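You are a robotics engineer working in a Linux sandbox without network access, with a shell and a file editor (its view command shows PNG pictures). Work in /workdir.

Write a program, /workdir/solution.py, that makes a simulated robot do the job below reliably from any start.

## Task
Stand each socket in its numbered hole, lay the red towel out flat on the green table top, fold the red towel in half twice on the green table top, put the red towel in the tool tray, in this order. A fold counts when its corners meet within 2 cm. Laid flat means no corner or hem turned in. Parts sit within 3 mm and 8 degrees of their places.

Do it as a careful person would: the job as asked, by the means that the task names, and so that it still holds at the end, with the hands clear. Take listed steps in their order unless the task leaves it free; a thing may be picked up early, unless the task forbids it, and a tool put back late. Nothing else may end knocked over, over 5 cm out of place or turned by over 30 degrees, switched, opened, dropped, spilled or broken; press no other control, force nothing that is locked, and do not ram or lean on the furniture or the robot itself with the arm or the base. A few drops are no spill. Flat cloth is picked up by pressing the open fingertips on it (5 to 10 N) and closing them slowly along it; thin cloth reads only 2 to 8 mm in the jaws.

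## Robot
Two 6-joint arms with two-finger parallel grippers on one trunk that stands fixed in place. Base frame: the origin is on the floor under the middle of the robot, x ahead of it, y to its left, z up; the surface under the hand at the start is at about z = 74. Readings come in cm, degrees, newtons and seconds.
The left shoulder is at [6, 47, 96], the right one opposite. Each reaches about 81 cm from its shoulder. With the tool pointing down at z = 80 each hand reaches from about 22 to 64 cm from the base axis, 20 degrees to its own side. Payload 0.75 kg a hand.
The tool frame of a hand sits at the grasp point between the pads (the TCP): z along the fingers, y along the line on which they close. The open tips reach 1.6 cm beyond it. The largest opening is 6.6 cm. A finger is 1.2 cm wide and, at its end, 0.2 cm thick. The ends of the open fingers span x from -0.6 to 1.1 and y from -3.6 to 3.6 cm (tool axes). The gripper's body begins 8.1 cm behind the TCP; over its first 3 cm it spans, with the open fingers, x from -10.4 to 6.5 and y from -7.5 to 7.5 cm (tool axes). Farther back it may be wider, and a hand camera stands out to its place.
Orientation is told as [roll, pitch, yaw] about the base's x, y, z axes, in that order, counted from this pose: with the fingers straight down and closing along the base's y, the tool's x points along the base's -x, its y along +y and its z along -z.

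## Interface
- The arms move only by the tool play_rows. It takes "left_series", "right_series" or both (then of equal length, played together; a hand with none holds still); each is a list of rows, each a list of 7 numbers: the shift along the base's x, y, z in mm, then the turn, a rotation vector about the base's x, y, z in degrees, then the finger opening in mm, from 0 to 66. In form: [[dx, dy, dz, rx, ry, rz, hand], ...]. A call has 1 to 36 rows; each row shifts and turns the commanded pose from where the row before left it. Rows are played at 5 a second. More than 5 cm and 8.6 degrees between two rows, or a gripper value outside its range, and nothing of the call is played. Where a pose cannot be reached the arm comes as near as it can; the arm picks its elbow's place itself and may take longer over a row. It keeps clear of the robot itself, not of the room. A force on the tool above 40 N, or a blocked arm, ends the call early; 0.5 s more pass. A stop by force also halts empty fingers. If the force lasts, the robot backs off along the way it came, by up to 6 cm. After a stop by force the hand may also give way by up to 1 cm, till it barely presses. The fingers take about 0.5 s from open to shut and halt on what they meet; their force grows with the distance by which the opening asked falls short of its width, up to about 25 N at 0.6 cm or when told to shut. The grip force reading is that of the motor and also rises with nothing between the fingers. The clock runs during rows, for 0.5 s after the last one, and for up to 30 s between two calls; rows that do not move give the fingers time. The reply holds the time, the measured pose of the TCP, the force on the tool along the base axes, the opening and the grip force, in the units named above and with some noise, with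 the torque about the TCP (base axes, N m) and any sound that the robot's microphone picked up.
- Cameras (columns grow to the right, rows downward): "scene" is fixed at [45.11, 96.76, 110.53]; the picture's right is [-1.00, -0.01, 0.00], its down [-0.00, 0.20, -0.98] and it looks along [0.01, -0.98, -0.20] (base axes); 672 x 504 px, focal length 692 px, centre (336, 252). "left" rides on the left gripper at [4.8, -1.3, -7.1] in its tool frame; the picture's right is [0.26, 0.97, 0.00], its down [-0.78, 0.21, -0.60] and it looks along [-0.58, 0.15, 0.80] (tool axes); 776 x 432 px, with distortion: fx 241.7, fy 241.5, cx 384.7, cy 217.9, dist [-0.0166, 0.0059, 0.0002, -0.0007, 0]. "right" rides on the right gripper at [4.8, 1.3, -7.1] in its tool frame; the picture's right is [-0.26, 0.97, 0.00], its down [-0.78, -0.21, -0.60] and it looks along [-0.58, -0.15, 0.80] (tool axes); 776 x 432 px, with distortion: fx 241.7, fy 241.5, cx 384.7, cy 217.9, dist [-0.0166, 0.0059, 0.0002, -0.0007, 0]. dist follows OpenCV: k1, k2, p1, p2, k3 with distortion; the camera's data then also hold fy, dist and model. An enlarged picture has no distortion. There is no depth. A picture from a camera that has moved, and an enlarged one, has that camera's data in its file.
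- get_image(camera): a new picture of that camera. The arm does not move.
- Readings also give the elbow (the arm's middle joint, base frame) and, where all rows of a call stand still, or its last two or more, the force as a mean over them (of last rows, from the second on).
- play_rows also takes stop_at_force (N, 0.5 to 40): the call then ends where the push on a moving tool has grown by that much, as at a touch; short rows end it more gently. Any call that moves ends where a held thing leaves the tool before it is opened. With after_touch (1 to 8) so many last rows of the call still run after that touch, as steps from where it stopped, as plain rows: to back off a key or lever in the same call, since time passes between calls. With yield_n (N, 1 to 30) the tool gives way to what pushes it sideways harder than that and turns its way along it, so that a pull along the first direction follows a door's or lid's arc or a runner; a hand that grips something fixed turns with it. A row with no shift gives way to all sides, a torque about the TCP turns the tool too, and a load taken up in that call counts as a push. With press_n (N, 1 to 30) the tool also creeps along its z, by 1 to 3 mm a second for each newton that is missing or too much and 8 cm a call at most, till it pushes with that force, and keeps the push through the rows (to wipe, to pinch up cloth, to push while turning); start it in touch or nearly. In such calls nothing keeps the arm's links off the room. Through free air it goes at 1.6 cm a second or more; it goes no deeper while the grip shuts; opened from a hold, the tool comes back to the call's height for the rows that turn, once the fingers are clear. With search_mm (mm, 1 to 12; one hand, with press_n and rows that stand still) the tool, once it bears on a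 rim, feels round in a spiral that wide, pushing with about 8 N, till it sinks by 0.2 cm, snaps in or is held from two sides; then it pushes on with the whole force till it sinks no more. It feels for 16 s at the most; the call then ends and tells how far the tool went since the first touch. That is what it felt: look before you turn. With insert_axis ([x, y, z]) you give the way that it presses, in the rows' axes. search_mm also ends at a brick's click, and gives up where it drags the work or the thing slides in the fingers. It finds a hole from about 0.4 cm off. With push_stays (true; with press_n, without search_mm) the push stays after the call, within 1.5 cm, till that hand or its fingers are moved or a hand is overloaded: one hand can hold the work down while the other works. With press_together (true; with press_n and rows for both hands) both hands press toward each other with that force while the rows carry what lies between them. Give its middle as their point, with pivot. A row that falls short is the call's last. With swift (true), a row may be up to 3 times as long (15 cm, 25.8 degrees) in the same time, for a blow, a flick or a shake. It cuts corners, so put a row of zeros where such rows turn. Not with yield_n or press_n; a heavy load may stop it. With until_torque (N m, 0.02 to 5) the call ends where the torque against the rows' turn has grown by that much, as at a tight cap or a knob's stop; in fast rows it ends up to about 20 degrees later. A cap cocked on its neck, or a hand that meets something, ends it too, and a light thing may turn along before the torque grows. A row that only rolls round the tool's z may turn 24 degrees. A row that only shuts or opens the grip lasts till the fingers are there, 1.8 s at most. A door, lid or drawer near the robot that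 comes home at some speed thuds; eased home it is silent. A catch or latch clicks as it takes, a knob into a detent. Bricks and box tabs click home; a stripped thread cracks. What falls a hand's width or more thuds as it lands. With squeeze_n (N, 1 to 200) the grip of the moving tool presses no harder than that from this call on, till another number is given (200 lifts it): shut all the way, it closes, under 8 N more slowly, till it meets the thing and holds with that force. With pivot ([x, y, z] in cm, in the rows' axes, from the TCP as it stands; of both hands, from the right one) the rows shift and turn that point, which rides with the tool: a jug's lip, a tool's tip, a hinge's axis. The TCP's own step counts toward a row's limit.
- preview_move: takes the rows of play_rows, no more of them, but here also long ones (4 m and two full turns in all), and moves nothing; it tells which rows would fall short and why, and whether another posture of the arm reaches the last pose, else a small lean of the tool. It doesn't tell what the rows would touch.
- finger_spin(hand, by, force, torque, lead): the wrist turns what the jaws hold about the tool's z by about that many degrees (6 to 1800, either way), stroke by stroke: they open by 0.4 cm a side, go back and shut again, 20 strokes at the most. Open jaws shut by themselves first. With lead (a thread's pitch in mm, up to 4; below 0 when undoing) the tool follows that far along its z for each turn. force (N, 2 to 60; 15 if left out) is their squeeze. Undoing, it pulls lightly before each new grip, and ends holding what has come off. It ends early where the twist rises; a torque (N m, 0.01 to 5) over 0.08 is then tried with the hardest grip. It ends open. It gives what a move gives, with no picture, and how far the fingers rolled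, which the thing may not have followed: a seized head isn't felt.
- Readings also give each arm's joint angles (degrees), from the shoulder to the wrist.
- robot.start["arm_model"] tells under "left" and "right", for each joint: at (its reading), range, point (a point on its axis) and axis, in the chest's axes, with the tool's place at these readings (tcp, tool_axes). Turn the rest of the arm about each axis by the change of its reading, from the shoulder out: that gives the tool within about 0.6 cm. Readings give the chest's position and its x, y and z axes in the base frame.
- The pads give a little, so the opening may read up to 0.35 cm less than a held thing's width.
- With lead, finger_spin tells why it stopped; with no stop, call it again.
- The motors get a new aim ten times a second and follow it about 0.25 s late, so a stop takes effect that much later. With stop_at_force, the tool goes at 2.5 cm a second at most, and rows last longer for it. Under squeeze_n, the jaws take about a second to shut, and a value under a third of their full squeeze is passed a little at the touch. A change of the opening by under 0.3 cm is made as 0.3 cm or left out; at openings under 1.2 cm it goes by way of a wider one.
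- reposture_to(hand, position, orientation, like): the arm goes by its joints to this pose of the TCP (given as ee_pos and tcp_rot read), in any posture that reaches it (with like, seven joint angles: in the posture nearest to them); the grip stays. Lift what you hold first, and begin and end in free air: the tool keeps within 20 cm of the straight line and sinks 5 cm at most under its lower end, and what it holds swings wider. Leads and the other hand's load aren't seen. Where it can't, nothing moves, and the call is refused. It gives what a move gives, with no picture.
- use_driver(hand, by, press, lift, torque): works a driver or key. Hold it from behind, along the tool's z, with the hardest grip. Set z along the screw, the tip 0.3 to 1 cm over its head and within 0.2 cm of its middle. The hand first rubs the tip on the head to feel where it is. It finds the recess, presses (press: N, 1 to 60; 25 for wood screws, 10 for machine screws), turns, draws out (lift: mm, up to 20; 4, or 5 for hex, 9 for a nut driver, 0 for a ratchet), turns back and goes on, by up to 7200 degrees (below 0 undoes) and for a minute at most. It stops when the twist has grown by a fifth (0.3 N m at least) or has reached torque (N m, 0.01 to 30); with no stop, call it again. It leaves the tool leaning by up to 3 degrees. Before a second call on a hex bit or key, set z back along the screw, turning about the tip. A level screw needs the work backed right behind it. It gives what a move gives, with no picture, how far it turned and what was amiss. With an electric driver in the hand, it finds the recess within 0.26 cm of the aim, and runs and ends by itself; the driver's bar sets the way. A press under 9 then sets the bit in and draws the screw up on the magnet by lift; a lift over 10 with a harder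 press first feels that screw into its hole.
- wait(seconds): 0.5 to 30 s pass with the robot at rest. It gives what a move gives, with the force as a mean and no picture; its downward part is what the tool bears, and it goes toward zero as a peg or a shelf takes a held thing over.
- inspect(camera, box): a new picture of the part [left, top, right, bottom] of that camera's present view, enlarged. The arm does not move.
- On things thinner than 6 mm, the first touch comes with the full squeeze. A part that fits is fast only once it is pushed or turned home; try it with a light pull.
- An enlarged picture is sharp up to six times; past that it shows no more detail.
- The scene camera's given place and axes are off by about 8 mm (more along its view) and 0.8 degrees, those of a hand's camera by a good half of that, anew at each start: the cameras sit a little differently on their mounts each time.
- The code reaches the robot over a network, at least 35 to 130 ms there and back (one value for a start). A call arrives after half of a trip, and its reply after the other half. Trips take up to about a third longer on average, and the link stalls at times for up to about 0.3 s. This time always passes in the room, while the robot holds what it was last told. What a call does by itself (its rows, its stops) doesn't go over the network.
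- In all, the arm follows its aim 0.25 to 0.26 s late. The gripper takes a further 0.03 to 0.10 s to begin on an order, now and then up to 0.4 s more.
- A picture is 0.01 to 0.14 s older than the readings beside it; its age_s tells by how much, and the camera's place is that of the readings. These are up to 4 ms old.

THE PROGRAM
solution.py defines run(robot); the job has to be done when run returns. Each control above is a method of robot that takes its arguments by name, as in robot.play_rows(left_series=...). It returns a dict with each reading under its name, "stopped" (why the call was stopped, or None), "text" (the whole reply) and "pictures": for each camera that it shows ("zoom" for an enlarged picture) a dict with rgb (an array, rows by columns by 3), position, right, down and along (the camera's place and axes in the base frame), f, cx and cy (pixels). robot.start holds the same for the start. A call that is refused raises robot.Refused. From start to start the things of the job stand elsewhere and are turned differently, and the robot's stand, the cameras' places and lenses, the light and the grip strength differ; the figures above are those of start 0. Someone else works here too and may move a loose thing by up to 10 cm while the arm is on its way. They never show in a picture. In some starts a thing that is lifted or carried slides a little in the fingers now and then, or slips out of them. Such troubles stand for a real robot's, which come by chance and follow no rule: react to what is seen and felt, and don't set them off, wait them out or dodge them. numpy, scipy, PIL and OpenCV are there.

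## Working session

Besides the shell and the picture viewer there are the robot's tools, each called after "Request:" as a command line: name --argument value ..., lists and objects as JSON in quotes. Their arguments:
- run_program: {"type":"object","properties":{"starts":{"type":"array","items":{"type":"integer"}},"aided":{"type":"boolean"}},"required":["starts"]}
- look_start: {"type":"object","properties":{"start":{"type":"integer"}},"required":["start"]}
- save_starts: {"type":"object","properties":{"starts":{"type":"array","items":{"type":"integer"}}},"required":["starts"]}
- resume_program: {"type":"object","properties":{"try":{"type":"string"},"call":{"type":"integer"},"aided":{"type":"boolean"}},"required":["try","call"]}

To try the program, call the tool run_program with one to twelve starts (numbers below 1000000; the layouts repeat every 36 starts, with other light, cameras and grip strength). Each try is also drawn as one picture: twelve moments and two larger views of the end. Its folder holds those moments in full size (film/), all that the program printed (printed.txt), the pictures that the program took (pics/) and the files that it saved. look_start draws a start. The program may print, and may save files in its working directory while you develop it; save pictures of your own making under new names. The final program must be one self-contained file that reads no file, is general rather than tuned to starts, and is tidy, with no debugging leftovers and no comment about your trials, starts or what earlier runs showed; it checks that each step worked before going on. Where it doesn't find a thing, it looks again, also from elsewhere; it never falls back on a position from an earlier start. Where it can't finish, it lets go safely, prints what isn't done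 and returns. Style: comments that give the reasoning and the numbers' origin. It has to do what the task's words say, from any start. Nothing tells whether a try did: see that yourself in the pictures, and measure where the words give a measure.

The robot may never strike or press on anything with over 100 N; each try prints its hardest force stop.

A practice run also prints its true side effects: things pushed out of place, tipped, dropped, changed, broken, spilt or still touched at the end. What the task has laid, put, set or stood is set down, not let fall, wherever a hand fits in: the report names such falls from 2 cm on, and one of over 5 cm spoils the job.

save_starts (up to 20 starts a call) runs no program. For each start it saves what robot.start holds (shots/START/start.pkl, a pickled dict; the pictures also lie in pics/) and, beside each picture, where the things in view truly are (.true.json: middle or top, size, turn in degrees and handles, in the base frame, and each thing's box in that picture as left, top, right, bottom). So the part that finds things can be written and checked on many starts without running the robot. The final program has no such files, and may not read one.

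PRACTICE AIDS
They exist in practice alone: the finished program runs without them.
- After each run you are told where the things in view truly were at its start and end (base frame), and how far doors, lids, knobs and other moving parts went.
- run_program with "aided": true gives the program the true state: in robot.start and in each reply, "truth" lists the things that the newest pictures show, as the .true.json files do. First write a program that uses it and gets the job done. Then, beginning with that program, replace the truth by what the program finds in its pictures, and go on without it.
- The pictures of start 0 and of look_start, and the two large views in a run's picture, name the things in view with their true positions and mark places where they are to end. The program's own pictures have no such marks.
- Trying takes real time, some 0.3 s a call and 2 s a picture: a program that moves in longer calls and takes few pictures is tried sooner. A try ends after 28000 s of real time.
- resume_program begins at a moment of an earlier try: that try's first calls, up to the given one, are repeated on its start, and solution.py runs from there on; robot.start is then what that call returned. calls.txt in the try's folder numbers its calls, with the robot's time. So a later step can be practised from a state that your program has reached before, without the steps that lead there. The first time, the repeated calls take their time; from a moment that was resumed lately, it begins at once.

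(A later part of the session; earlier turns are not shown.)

View /workdir/v/m_right0.jpg

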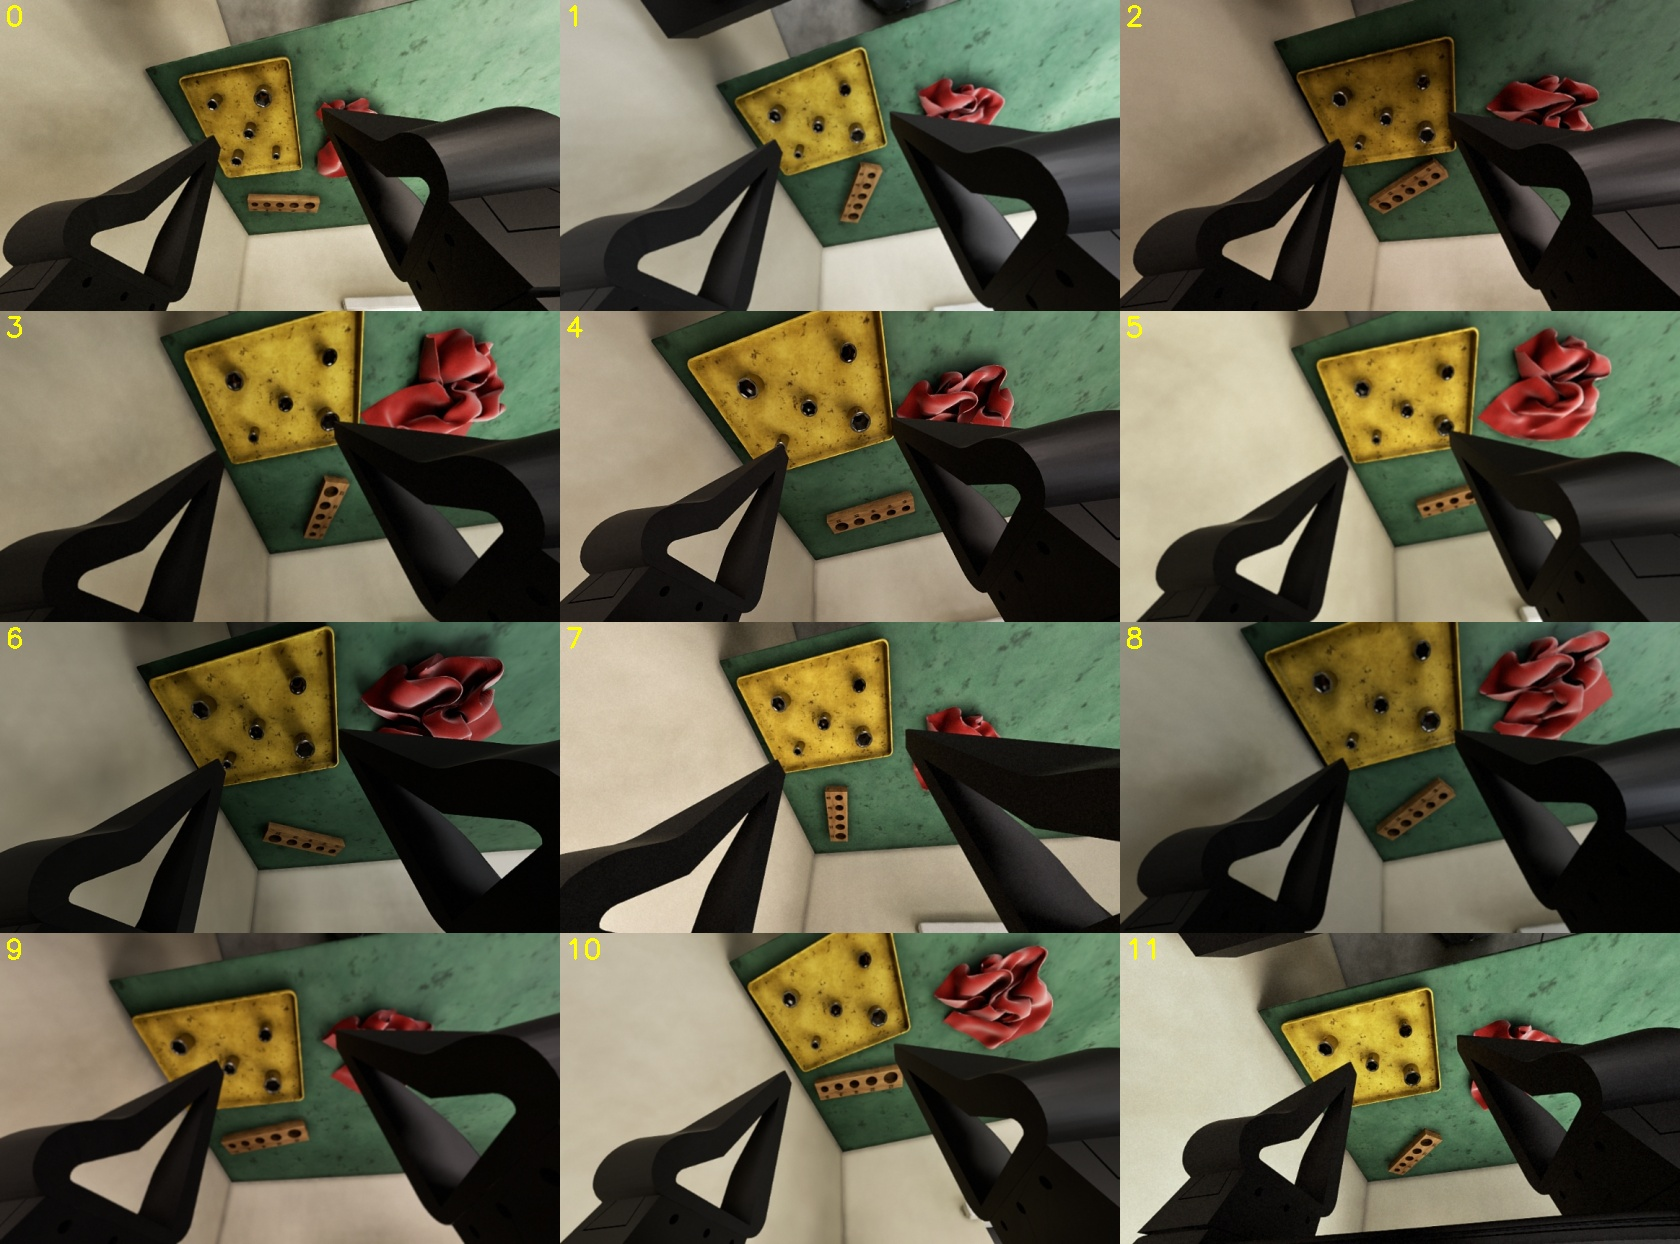

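View /workdir/v/m_scene0.jpg

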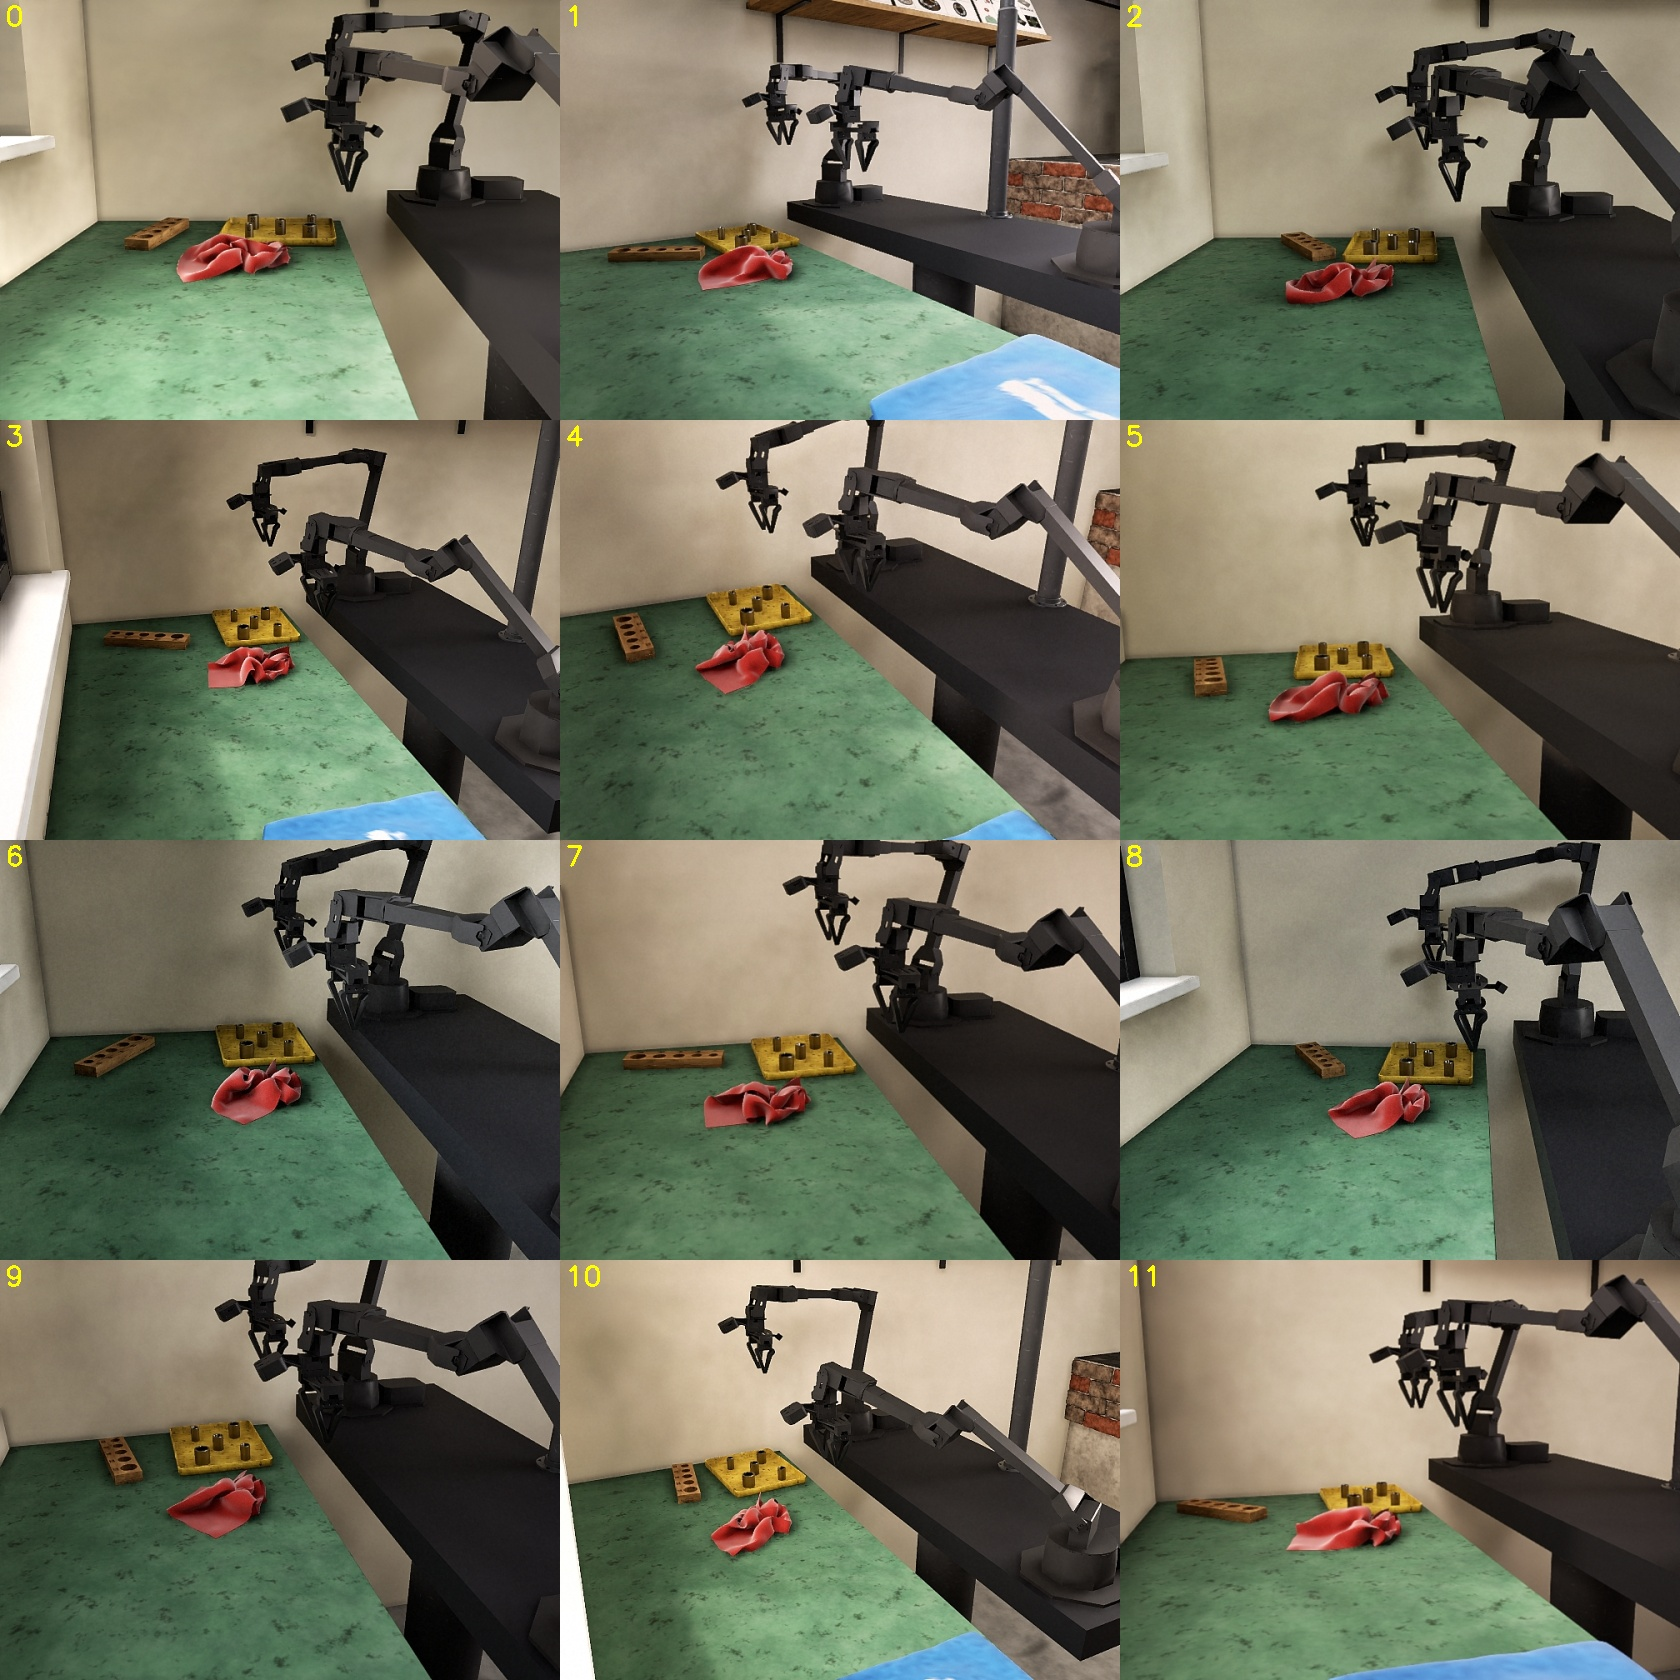

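View /workdir/v/m_left0.jpg

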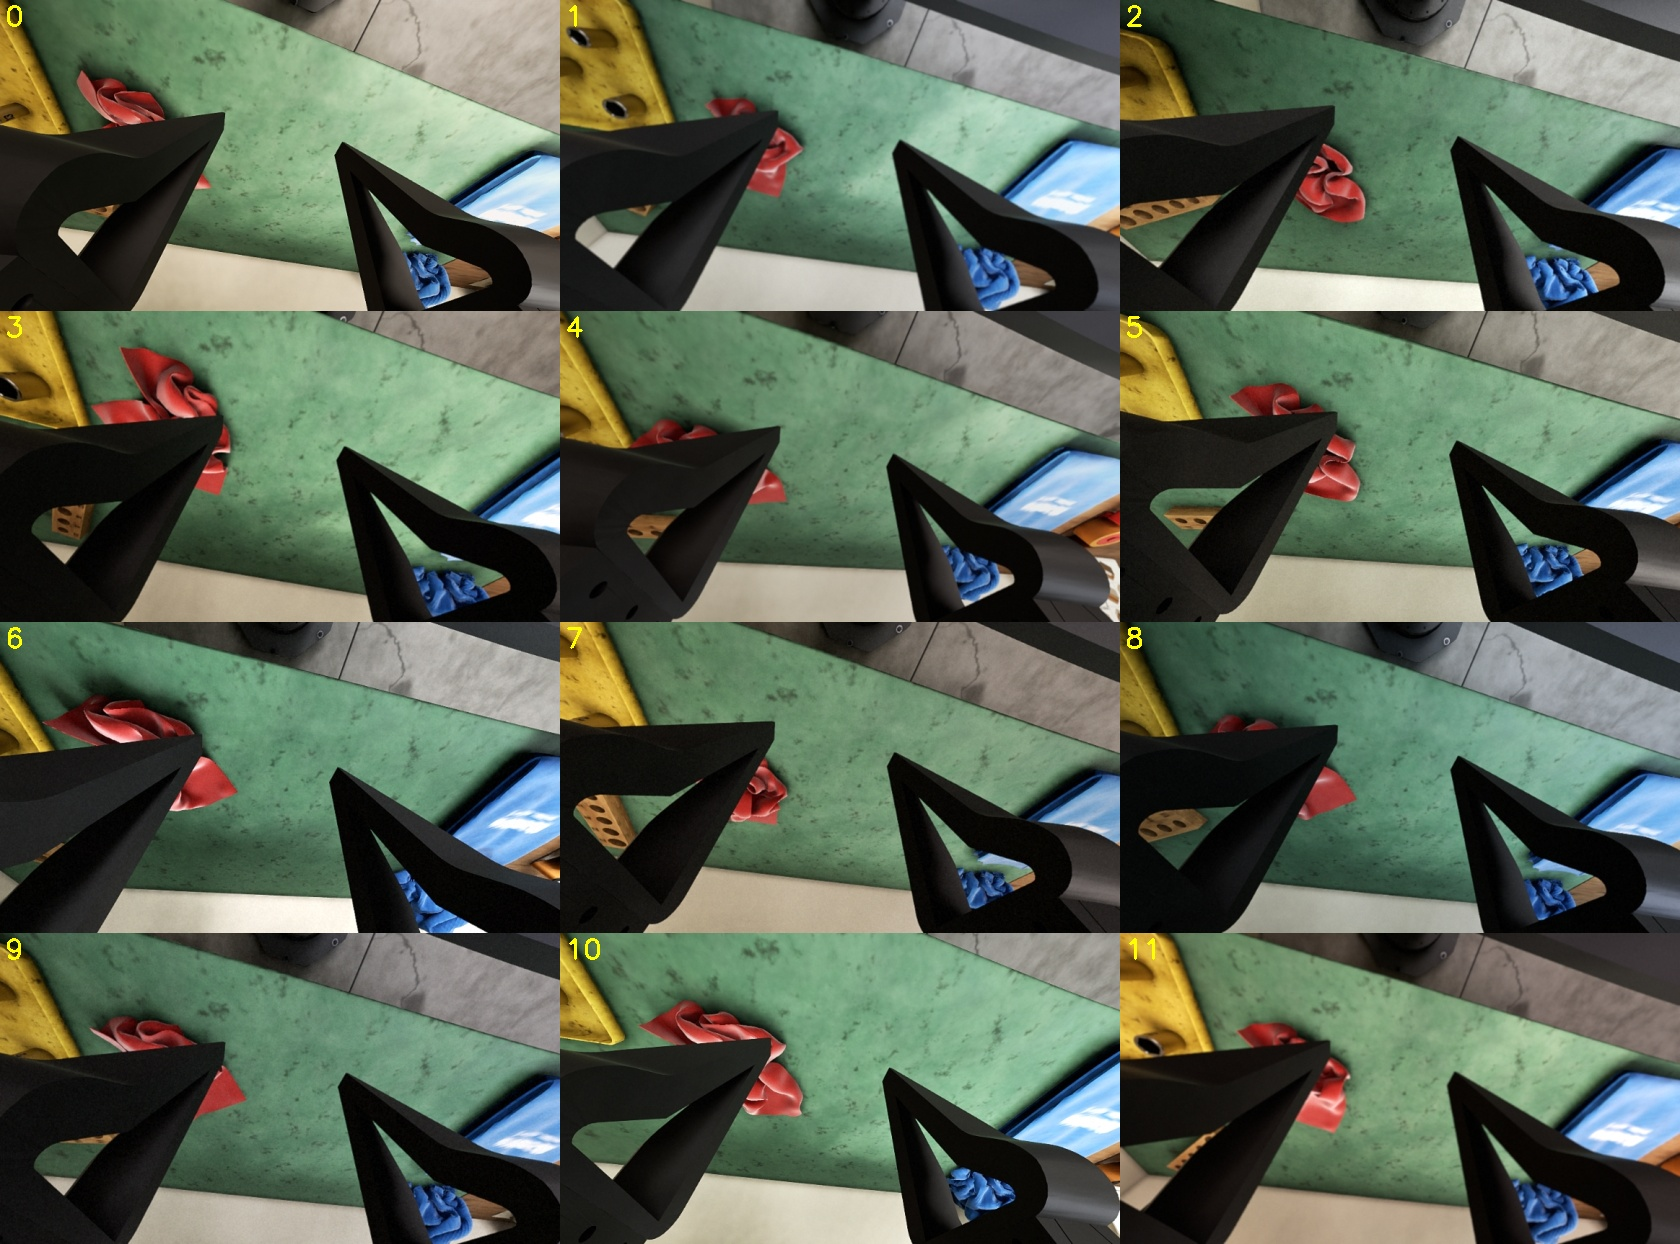

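```bash
mkdir -p /workdir/dev && cd /workdir/dev && cat > x0.py <<'E'
import numpy as np, cv2, time, pickle, os, sys
from scipy.spatial.transform import Rotation as Rot
R0 = np.diag([-1.0, 1.0, -1.0])
def rpy2R(rpy): return Rot.from_euler('xyz', rpy, degrees=True).as_matrix() @ R0
def R2rpy(R): return Rot.from_matrix(R @ R0).as_euler('xyz', degrees=True)
def tool(yaw, tilt=0.0, spin=0.0):
    return (Rot.from_euler('z', yaw, degrees=True) * Rot.from_euler('y', -tilt, degrees=True) * Rot.from_euler('z', spin, degrees=True)).as_matrix() @ R0
LOG=[]
class X:
    def __init__(s, robot):
        s.r=robot; s.last=robot.start
        s.cmd={h:[np.array(s.last[h+'_ee_pos'],float), rpy2R(s.last[h+'_tcp_rot'])] for h in('left','right')}
        s.open={h:min(66.,s.last[h+'_opening']*10+0.1) for h in('left','right')}
        s.t0=time.time()
    def pose(s,h): return np.array(s.last[h+'_ee_pos'],float), rpy2R(s.last[h+'_tcp_rot'])
    def call(s,name,**k):
        t=time.time()
        r=getattr(s.r,name)(**k)
        if 'left_ee_pos' in r: s.last=r
        LOG.append((name,k,{a:(b if a!='pictures' else {c:{d:e for d,e in p.items() if d!='rgb'} for c,p in b.items()}) for a,b in r.items()}))
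        s.dt=time.time()-t
        return r
    def show(s,h,tag=''):
        r=s.last
        print(tag,h,'t',r['t'],'wall %.1f'%(time.time()-s.t0),'cmd',s.cmd[h][0].round(2),R2rpy(s.cmd[h][1]).round(1),'pos',r[h+'_ee_pos'],r[h+'_tcp_rot'],'F',r[h+'_wrist_force'],'op',r[h+'_opening'],r[h+'_gripper_force'],'q',r[h+'_joint angles'],r['stopped'])
    def rows(s,h,p,R,n,op):
        p0,R0_=s.cmd[h]
        d=(np.array(p,float)-p0)*10/n; w=Rot.from_matrix(R@R0_.T).as_rotvec(degrees=True)/n
        return [[*map(float,d),*map(float,w),float(op)] for _ in range(n)]
    def move(s,goals,step=3.0,turn=7.0,hold=0,**k):
        n=1
        G={}
        for h,g in goals.items():
            p,R,op=g
            p=s.cmd[h][0] if p is None else np.array(p,float); R=s.cmd[h][1] if R is None else R; op=s.open[h] if op is None else op
            G[h]=(p,R,op)
            n=max(n,int(np.ceil(np.linalg.norm(p-s.cmd[h][0])/step)),int(np.ceil(np.degrees(Rot.from_matrix(R@s.cmd[h][1].T).magnitude())/turn)))
        ser={h:s.rows(h,G[h][0],G[h][1],n,G[h][2])+[[0,0,0,0,0,0,float(G[h][2])]]*hold for h in G}
        for i in range(0,n+hold,36):
            r=s.call('play_rows',**{h+'_series':v[i:i+36] for h,v in ser.items()},**k)
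            if r['stopped']: break
        for h in G:
            s.cmd[h]=[G[h][0],G[h][1]]; s.open[h]=G[h][2]
        return r
    def go(s,h,p=None,R=None,op=None,**k): return s.move({h:(p,R,op)},**k)
    def pic(s,c): return s.call('get_image',camera=c)['pictures'][c]
def truth(r,name):
    for t in r['truth']:
        if t['name']==name: return t
def dump(): pickle.dump(LOG,open('log.pkl','wb'))
E
cat > e1.py <<'E'
def run(robot):
    x=X(robot)
    print(os.getcwd(), [m for m in dir(robot) if not m.startswith('_')])
    print(type(robot.start['truth']), str(robot.start['truth'])[:300])
    x.show('right','start')
    r=x.go('right',[45,-45,98],tool(0)); x.show('right','a'); print(r.keys(), list(r['pictures'].keys()) if r.get('pictures') else None, x.dt); print(r['text'])
    for i in range(3):
        r=x.go('right'); x.show('right','zero')
    r=x.call('wait',seconds=3); x.show('right','wait'); print(x.dt)
    x.pic('right'); print('pic',x.dt)
    for p,R in [([50,-45,90],tool(0)),([55,-45,88],tool(0)),([55,-45,88],tool(0,15)),([55,-45,88],tool(0,-15)),([55,-45,88],tool(30)),([55,-45,88],tool(-30)),([35,-45,90],tool(0)),([35,-45,95],tool(0,-20)),([45,-45,95],tool(0,-30))]:
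        x.go('right',p,R,hold=2); x.show('right'); print(x.dt)
        r=x.pic('right')
    x.go('right',[57,-44,86],tool(0),hold=2); x.show('right')
    r=x.call('inspect',camera='right',box=[280,130,500,290]); print(r['text']); print({k:(v if k!='rgb' else v.shape) for k,v in r['pictures']['zoom'].items()}, x.dt)
    x.go('right',op=0,hold=3); x.show('right'); x.pic('right')
    x.go('right',op=30,hold=3); x.show('right'); x.pic('right')
    x.go('right',[35,-45,100],tool(0),66)
    x.go('left',[45,10,100],tool(-30),hold=2); x.show('left'); x.pic('left')
    x.go('left',[40,35,105],tool(0),hold=2); x.show('left'); x.pic('left')
    r=x.call('preview_move',right_series=[[450,0,-200,0,0,0,66]]); print(r)
    dump()
E
cat x0.py e1.py > ../solution.py
```

```text
(no output)
```

Request:
run_program --starts '[4]' --aided true

```text
start 4: the program ran to its end; ended at 42 s after 36 calls; force stops 0; side effects: none; picture: runs/004_start4/film.png
truly, at the start (base frame, cm): socket block middle [73.0, -40.4, 75.3], turned -86.0 degrees; thirteen millimetre socket middle [44.8, -53.2, 76.3], turned -89.0 degrees; seventeen millimetre socket middle [34.0, -37.9, 76.3], turned -89.0 degrees; nineteen millimetre socket middle [39.6, -45.8, 76.3], turned -89.0 degrees; twenty-two millimetre socket middle [34.3, -53.4, 76.3], turned -89.0 degrees; twenty-seven millimetre socket middle [44.5, -38.2, 76.3], turned -89.0 degrees; red towel middle [50.0, -18.5, 75.8], its own corners [[46.1, -19.2, 74.1], [46.7, -30.9, 77.6], [51.9, -28.3, 74.7], [57.9, -5.7, 74.1]], 28% lying open; green table top top [60.0, 7.7, 74.0], turned 90.0 degrees; tray top [39.6, -46.3, 74.4], turned -89.0 degrees; tool tray middle [39.6, -46.3, 75.1], turned -89.0 degrees
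truly, at the end (base frame, cm): socket block middle [73.0, -40.4, 75.3], turned -86.0 degrees; thirteen millimetre socket middle [44.8, -53.2, 76.3], turned -89.0 degrees; seventeen millimetre socket middle [34.0, -37.9, 76.3], turned -89.0 degrees; nineteen millimetre socket middle [39.6, -45.8, 76.3], turned -89.0 degrees; twenty-two millimetre socket middle [34.3, -53.4, 76.3], turned -89.0 degrees; twenty-seven millimetre socket middle [44.5, -38.2, 76.3], turned -89.0 degrees; red towel middle [50.0, -18.5, 75.8], its own corners [[46.1, -19.2, 74.1], [46.7, -30.9, 77.6], [51.9, -28.3, 74.7], [57.9, -5.7, 74.1]], 28% lying open; green table top top [60.0, 7.7, 74.0], turned 90.0 degrees; tray top [39.6, -46.3, 74.4], turned -89.0 degrees; tool tray middle [39.6, -46.3, 75.1], turned -89.0 degrees; folded blue t-shirt middle [45.9, 60.3, 76.9], turned -89.0 degrees; folded blue t-shirt middle [47.6, 60.8, 74.9], turned -91.0 degrees
 45.  10. 100.] [  0.   0. -30.] pos [44.83, 9.95, 100.73] [-1.2, 0.1, -30.0] F [-8.7, 7.9, -3.2] op 6.6 0.1 q [43.2, 41.2, 0.0, 37.1, 1.2, 101.6, 13.5] None
 left t 41.7 wall 68.3 cmd [ 40.  35. 105.] [0. 0. 0.] pos [40.17, 34.81, 105.39] [-0.9, 1.0, 0.1] F [6.1, -2.0, 1.2] op 6.6 0.0 q [18.9, 1.1, 0.0, 89.9, 1.2, 89.7, 19.0] None
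{'stopped': None, 'text': 'right hand would fall short: row 1 (row 1: joint 2 at its end (1 is at the shoulder); short by 15.5 cm and 0.0 degrees; no clear posture reaches the last pose from here)', 'right hand would fall short': 'row 1 (row 1: joint 2 at its end (1 is at the shoulder); short by 15.5 cm and 0.0 degrees; no clear posture reaches the last pose from here)', 'truth': [{'name': 'socket block', 'centre': [73.0, -40.4, 75.3], 'size': [24.0, 6.2, 2.6], 'yaw': -86.0, 'tilt': 0, 'foot_top_z': [74.0, 76.6]}, {'name': 'thirteen millimetre socket', 'centre': [44.8, -53.2, 76.3], 'size': [2.2, 2.2, 3.8], 'yaw': -89.0, 'tilt': 0, 'foot_top_z': [74.4, 78.2]}, {'name': 'seventeen millimetre socket', 'centre': [34.0, -37.9, 76.3], 'size': [2.4, 2.4, 3.8], 'yaw': -89.0, 'tilt': 0, 'foot_top_z': [74.4, 78.2]}, {'name': 'nineteen millimetre socket', 'centre': [39.6, -45.8, 76.3], 'size': [2.7, 2.7, 3.8], 'yaw': -89.0, 'tilt': 0, 'foot_top_z': [74.4, 78.2]}, {'name': 'twenty-two millimetre socket', 'centre': [34.3, -53.4, 76.3], 'size': [3.1, 3.1, 3.8], 'yaw': -89.0, 'tilt': 0, 'foot_top_z': [74.4, 78.2]}, {'name': 'twenty-seven millimetre socket', 'centre': [44.5, -38.2, 76.3], 'size': [3.7, 3.7, 3.8], 'yaw': -89.0, 'tilt': 0, 'foot_top_z': [74.4, 78.2]}, {'name': 'red towel', 'centre': [50.0, -18.5, 75.8], 'corners': [[42.4, -13.9, 76.0], [46.7, -30.9, 77.6], [61.8, -16.7, 75.3], [57.9, -5.7, 74.1]], 'top_z': 80.4, 'own_corners': [[46.1, -19.2, 74.1], [46.7, -30.9, 77.6], [51.9, -28.3, 74.7], [57.9, -5.7, 74.1]], 'lies_open': 0.28}, {'name': 'green table top', 'top': [60.0, 7.7, 74.0], 'size': [142.6, 68.0], 'yaw': 90.0}, {'name': 'tray', 'top': [39.6, -46.3, 74.4], 'size': [27.9, 21.9], 'yaw': -89.0}, {'name': 'tool tray', 'centre': [39.6, -46.3, 75.1], 'size': [28.5, 22.5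, 2.2], 'yaw': -89.0, 'tilt': 0, 'foot_top_z': [74.0, 76.2]}, {'name': 'folded blue t-shirt', 'centre': [45.9, 60.3, 76.9], 'size': [28.6, 37.2, 2.0], 'yaw': -89.0, 'tilt': 0, 'foot_top_z': [76.0, 77.9]}, {'name': 'folded blue t-shirt', 'centre': [47.6, 60.8, 74.9], 'size': [28.6, 37.2, 2.0], 'yaw': -91.0, 'tilt': 0, 'foot_top_z': [73.6, 76.2]}], 'pictures': {}}
```

```bash
cd /workdir/runs/004_start4; ls . pics film; cut -c1-330 printed.txt | head -70; head -8 calls.txt | cut -c1-200; cat pics/003_right.json 2>/dev/null
```

```text
.:
calls.txt
film
film.png
log.pkl
pics
printed.txt
solution.py

film:
00_0s.png
01_7s.png
02_7s.png
03_13s.png
04_21s.png
05_21s.png
06_27s.png
07_27s.png
08_33s.png
09_39s.png
10_39s.png
11_42s.png

pics:
000_left.json
000_left.png
000_right.json
000_right.png
000_scene.json
000_scene.png
007_right.json
007_right.png
009_right.json
009_right.png
011_right.json
011_right.png
014_right.json
014_right.png
016_right.json
016_right.png
018_right.json
018_right.png
021_right.json
021_right.png
023_right.json
023_right.png
025_right.json
025_right.png
028_right.json
028_right.png
030_zoom.json
030_zoom.png
032_right.json
032_right.png
035_right.json
035_right.png
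039_left.json
039_left.png
041_left.json
041_left.png
/workdir/runs/004_start4 ['Refused', 'start']
<class 'list'> [{'name': 'socket block', 'centre': [73.0, -40.4, 75.3], 'size': [24.0, 6.2, 2.6], 'yaw': -86.0, 'tilt': 0, 'foot_top_z': [74.0, 76.6]}, {'name': 'thirteen millimetre socket', 'centre': [44.8, -53.2, 76.3], 'size': [2.2, 2.2, 3.8], 'yaw': -89.0, 'tilt': 0, 'foot_top_z': [74.4, 78.2]}, {'name': 'seve
start right t 0.0 wall 0.0 cmd [ 36.92 -42.45  98.88] [-0.2  0.4  0.2] pos [36.92, -42.45, 98.88] [-0.2, 0.4, 0.2] F [1.3, 0.3, -0.3] op 6.6 0.0 q [8.5, -6.7, 0.0, 111.5, -0.1, 75.8, 8.3] None
a right t 1.2 wall 1.6 cmd [ 45. -45.  98.] [0. 0. 0.] pos [44.61, -44.98, 97.9] [-0.2, 0.1, -0.1] F [-5.9, -0.5, -1.9] op 6.6 0.1 q [3.1, 7.0, 0.0, 96.8, -0.1, 76.3, 3.2] None
dict_keys(['stopped', 'text', 't', 'left_ee_pos', 'left_tcp_rot', 'left_wrist_force', 'left_wrist_torque', 'left_opening', 'left_gripper_force', 'left_joint angles', 'left_elbow', 'right_ee_pos', 'right_tcp_rot', 'right_wrist_force', 'right_wrist_torque', 'right_opening', 'right_gripper_force', 'right_joint angles', 'right_elbow
t: 1.2
left_ee_pos: [28.72, -3.43, 95.68]
left_tcp_rot: [1.0, 0.4, 0.0]
left_wrist_force: [-4.2, 10.6, -3.0]
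left_wrist_torque: [-0.08, -0.08, 0.03]
left_opening: 6.6
left_gripper_force: 0.0
left_joint angles: [65.8, 46.5, 0.0, 37.1, 0.0, 97.4, 65.7]
left_elbow: [16.62, 23.42, 112.28]
right_ee_pos: [44.61, -44.98, 97.9]
right_tcp_rot: [-0.2, 0.1, -0.1]
right_wrist_force: [-5.9, -0.5, -1.9]
right_wrist_torque: [-0.02, -0.12, 0.02]
right_opening: 6.6
right_gripper_force: 0.1
right_joint angles: [3.1, 7.0, 0.0, 96.8, -0.1, 76.3, 3.2]
right_elbow: [15.6, -46.49, 124.99]
right joints allow a turn about the tool's z of: [170.0, -170.0]
chest position: [0.02, -0.0, 96.01]
chest axes: [[1.0, 0.0, 0.0], [0.0, 1.0, 0.0], [0.0, 0.0, 1.0]]
zero right t 2.1 wall 2.5 cmd [ 45. -45.  98.] [0. 0. 0.] pos [44.73, -45.01, 97.92] [-0.1, 0.1, -0.2] F [-5.8, -0.3, -2.6] op 6.6 0.1 q [3.0, 7.3, 0.0, 96.5, -0.1, 76.5, 3.2] None
zero right t 2.9 wall 3.6 cmd [ 45. -45.  98.] [0. 0. 0.] pos [44.75, -45.01, 97.94] [-0.1, 0.1, -0.2] F [-5.6, -1.1, -1.7] op 6.6 0.1 q [3.0, 7.3, 0.0, 96.4, -0.1, 76.5, 3.2] None
zero right t 3.8 wall 4.6 cmd [ 45. -45.  98.] [0. 0. 0.] pos [44.77, -45.02, 97.95] [-0.1, 0.1, -0.3] F [-4.9, 0.0, -1.8] op 6.6 0.2 q [3.0, 7.3, 0.0, 96.4, -0.1, 76.5, 3.2] None
wait right t 7.5 wall 8.0 cmd [ 45. -45.  98.] [0. 0. 0.] pos [44.82, -45.03, 97.98] [-0.1, 0.0, -0.3] F [-3.6, -0.4, -0.6] op 6.6 0.1 q [2.9, 7.3, 0.0, 96.2, -0.1, 76.5, 3.2] None
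3.402003288269043
pic 2.0920803546905518
 right t 9.5 wall 12.8 cmd [ 50. -45.  90.] [0. 0. 0.] pos [49.55, -44.99, 89.79] [-0.1, 0.6, -0.2] F [-6.6, 0.4, 0.6] op 6.6 0.0 q [2.7, 21.1, 0.0, 92.7, -0.1, 66.8, 2.9] None
2.712524175643921
 right t 11.1 wall 16.0 cmd [ 55. -45.  88.] [0. 0. 0.] pos [54.46, -44.96, 87.66] [-0.1, 0.3, -0.2] F [-7.8, 0.3, 0.3] op 6.6 0.1 q [2.4, 31.3, 0.0, 80.1, -0.1, 69.0, 2.6] None
1.6330463886260986
 right t 13.0 wall 19.6 cmd [ 55. -45.  88.] [  0. -15.   0.] pos [54.66, -45.06, 86.43] [-0.1, -13.2, -0.1] F [7.3, 0.4, -0.8] op 6.6 0.0 q [2.6, 25.0, 0.0, 94.6, -1.0, 47.3, 3.3] None
2.1483547687530518
 right t 15.3 wall 24.1 cmd [ 55. -45.  88.] [ 0. 15.  0.] pos [54.72, -44.89, 87.83] [0.0, 15.0, -0.2] F [-9.5, -0.1, -1.3] op 6.6 0.0 q [2.2, 42.8, 0.0, 60.5, 0.7, 91.8, 2.3] None
2.5776820182800293
 right t 17.5 wall 27.8 cmd [ 55. -45.  88.] [ 0.  0. 30.] pos [54.7, -44.91, 86.24] [1.4, 1.8, 30.2] F [9.3, 1.0, -0.6] op 6.6 0.1 q [2.3, 34.1, 0.0, 78.1, 0.4, 70.1, -28.0] None
2.1933398246765137
 right t 20.5 wall 32.3 cmd [ 55. -45.  88.] [  0.   0. -30.] pos [54.62, -45.13, 86.3] [-1.1, 1.4, -29.8] F [3.6, 0.1, -2.8] op 6.6 0.1 q [2.3, 33.6, 0.0, 78.9, -0.2, 69.4, 32.1] None
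2.9420857429504395
 right t 23.1 wall 37.0 cmd [ 35. -45.  90.] [0. 0. 0.] pos [35.01, -45.21, 89.74] [-0.1, 0.8, -0.3] F [5.6, -0.1, 0.1] op 6.6 0.0 q [3.5, -3.1, 0.0, 126.6, -0.1, 57.3, 3.9] None
2.8244810104370117
 right t 25.0 wall 40.4 cmd [ 35. -45.  95.] [ 0. 20.  0.] pos [34.78, -45.07, 95.38] [-0.1, 19.5, -0.2] F [-5.3, 0.4, -0.8] op 6.6 0.0 q [3.2, 3.5, 0.0, 108.8, 1.0, 87.2, 3.1] None
1.9342145919799805
 right t 27.0 wall 44.0 cmd [ 45. -45.  95.] [ 0. 30.  0.] pos [44.98, -44.94, 95.12] [0.0, 30.0, -0.1] F [-7.5, -0.1, -1.0] op 6.6 0.0 q [2.4, 29.2, 0.0, 74.1, 1.3, 106.8, 2.5] None
2.036547899246216
 right t 29.4 wall 48.7 cmd [ 57. -44.  86.] [0. 0. 0.] pos [56.78, -44.03, 86.0] [0.2, 0.3, 0.0] F [-3.2, -0.8, 1.3] op 6.6 0.1 q [3.3, 37.1, 0.0, 73.2, 0.2, 70.1, 3.2] None
2.71 times; it has an f, cx and cy of its own
{'position': array([ 52.12, -42.81,  93.09]), 'right': array([0.2562, 0.9667, 0.0018]), 'down': array([ 0.7788, -0.2075,  0.5919]), 'along': array([ 0.5726, -0.1503, -0.806 ]), 'f': 654.6, 'cx': 373.1, 'cy': 239.7, 'age_s': 0.098, 'rgb': (436, 776, 3)} 1.3948018550872803
 right t 31.5 wall 52.2 cmd [ 57. -44.  86.] [0. 0. 0.] pos [56.91, -43.98, 85.95] [0.2, -0.1, 0.0] F [1.2, 0.7, 2.2] op 0.0 25.9 q [3.3, 37.1, 0.0, 73.2, 0.2, 69.6, 3.2] None
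 right t 33.4 wall 55.4 cmd [ 57. -44.  86.] [0. 0. 0.] pos [56.91, -43.96, 85.93] [0.2, 0.0, 0.0] F [-3.7, -0.4, 0.3] op 3.0 0.0 q [3.3, 37.1, 0.0, 73.2, 0.3, 69.7, 3.2] None
 left t 38.7 wall 62.6 cmd [ 45.  10. 100.] [  0.   0. -30.] pos [44.83, 9.95, 100.73] [-1.2, 0.1, -30.0] F [-8.7, 7.9, -3.2] op 6.6 0.1 q [43.2, 41.2, 0.0, 37.1, 1.2, 101.6, 13.5] None
 left t 41.7 wall 68.3 cmd [ 40.  35. 105.] [0. 0. 0.] pos [40.17, 34.81, 105.39] [-0.9, 1.0, 0.1] F [6.1, -2.0, 1.2] op 6.6 0.0 q [18.9, 1.1, 0.0, 89.9, 1.2, 89.7, 19.0] None
{'stopped': None, 'text': 'right hand would fall short: row 1 (row 1: joint 2 at its end (1 is at the shoulder); short by 15.5 cm and 0.0 degrees; no clear posture reaches the last pose from here)', 'right hand would fall short': 'row 1 (row 1: joint 2 at its end (1 is at the shoulder); short by 15.5 cm and 0.0 degrees; no clear
1 1.2 s play_rows
2 2.1 s play_rows
3 2.9 s play_rows
4 3.8 s play_rows
5 7.5 s wait
6 7.6 s get_image
7 9.5 s play_rows
8 9.7 s get_image
```

```bash
cd /workdir && cat > dev/mont.py <<'E'
import cv2,numpy as np,sys,os
def mont(files,out,cols=3,w=640,labels=None):
    ims=[]
    for j,f in enumerate(files):
        i=cv2.imread(f) if isinstance(f,str) else f
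        i=cv2.resize(i,(w,int(round(w*i.shape[0]/i.shape[1]))),interpolation=cv2.INTER_AREA if i.shape[1]>w else cv2.INTER_CUBIC)
        l=labels[j] if labels else (os.path.basename(f)[:-4] if isinstance(f,str) else str(j))
        cv2.putText(i,l,(5,18),0,0.6,(0,255,255),2); ims.append(i)
    rows=[]
    for r in range(0,len(ims),cols):
        row=ims[r:r+cols]; h=max(i.shape[0] for i in row)
        row=[np.pad(i,((0,h-i.shape[0]),(0,0),(0,0))) for i in row]
        row+= [np.zeros_like(row[0])]*(cols-len(row)); rows.append(np.hstack(row))
    cv2.imwrite(out,np.vstack(rows),[cv2.IMWRITE_JPEG_QUALITY,90] if out.endswith('jpg') else [])
if __name__=='__main__':
    mont(sys.argv[4:],sys.argv[1],int(sys.argv[2]),int(sys.argv[3]))
E
cd runs/004_start4/pics; python3 /workdir/dev/mont.py /workdir/v/a.jpg 2 776 009_right.png 014_right.png 025_right.png 028_right.png 030_zoom.png 032_right.png 039_left.png 041_left.png
```

```text
(no output)
```

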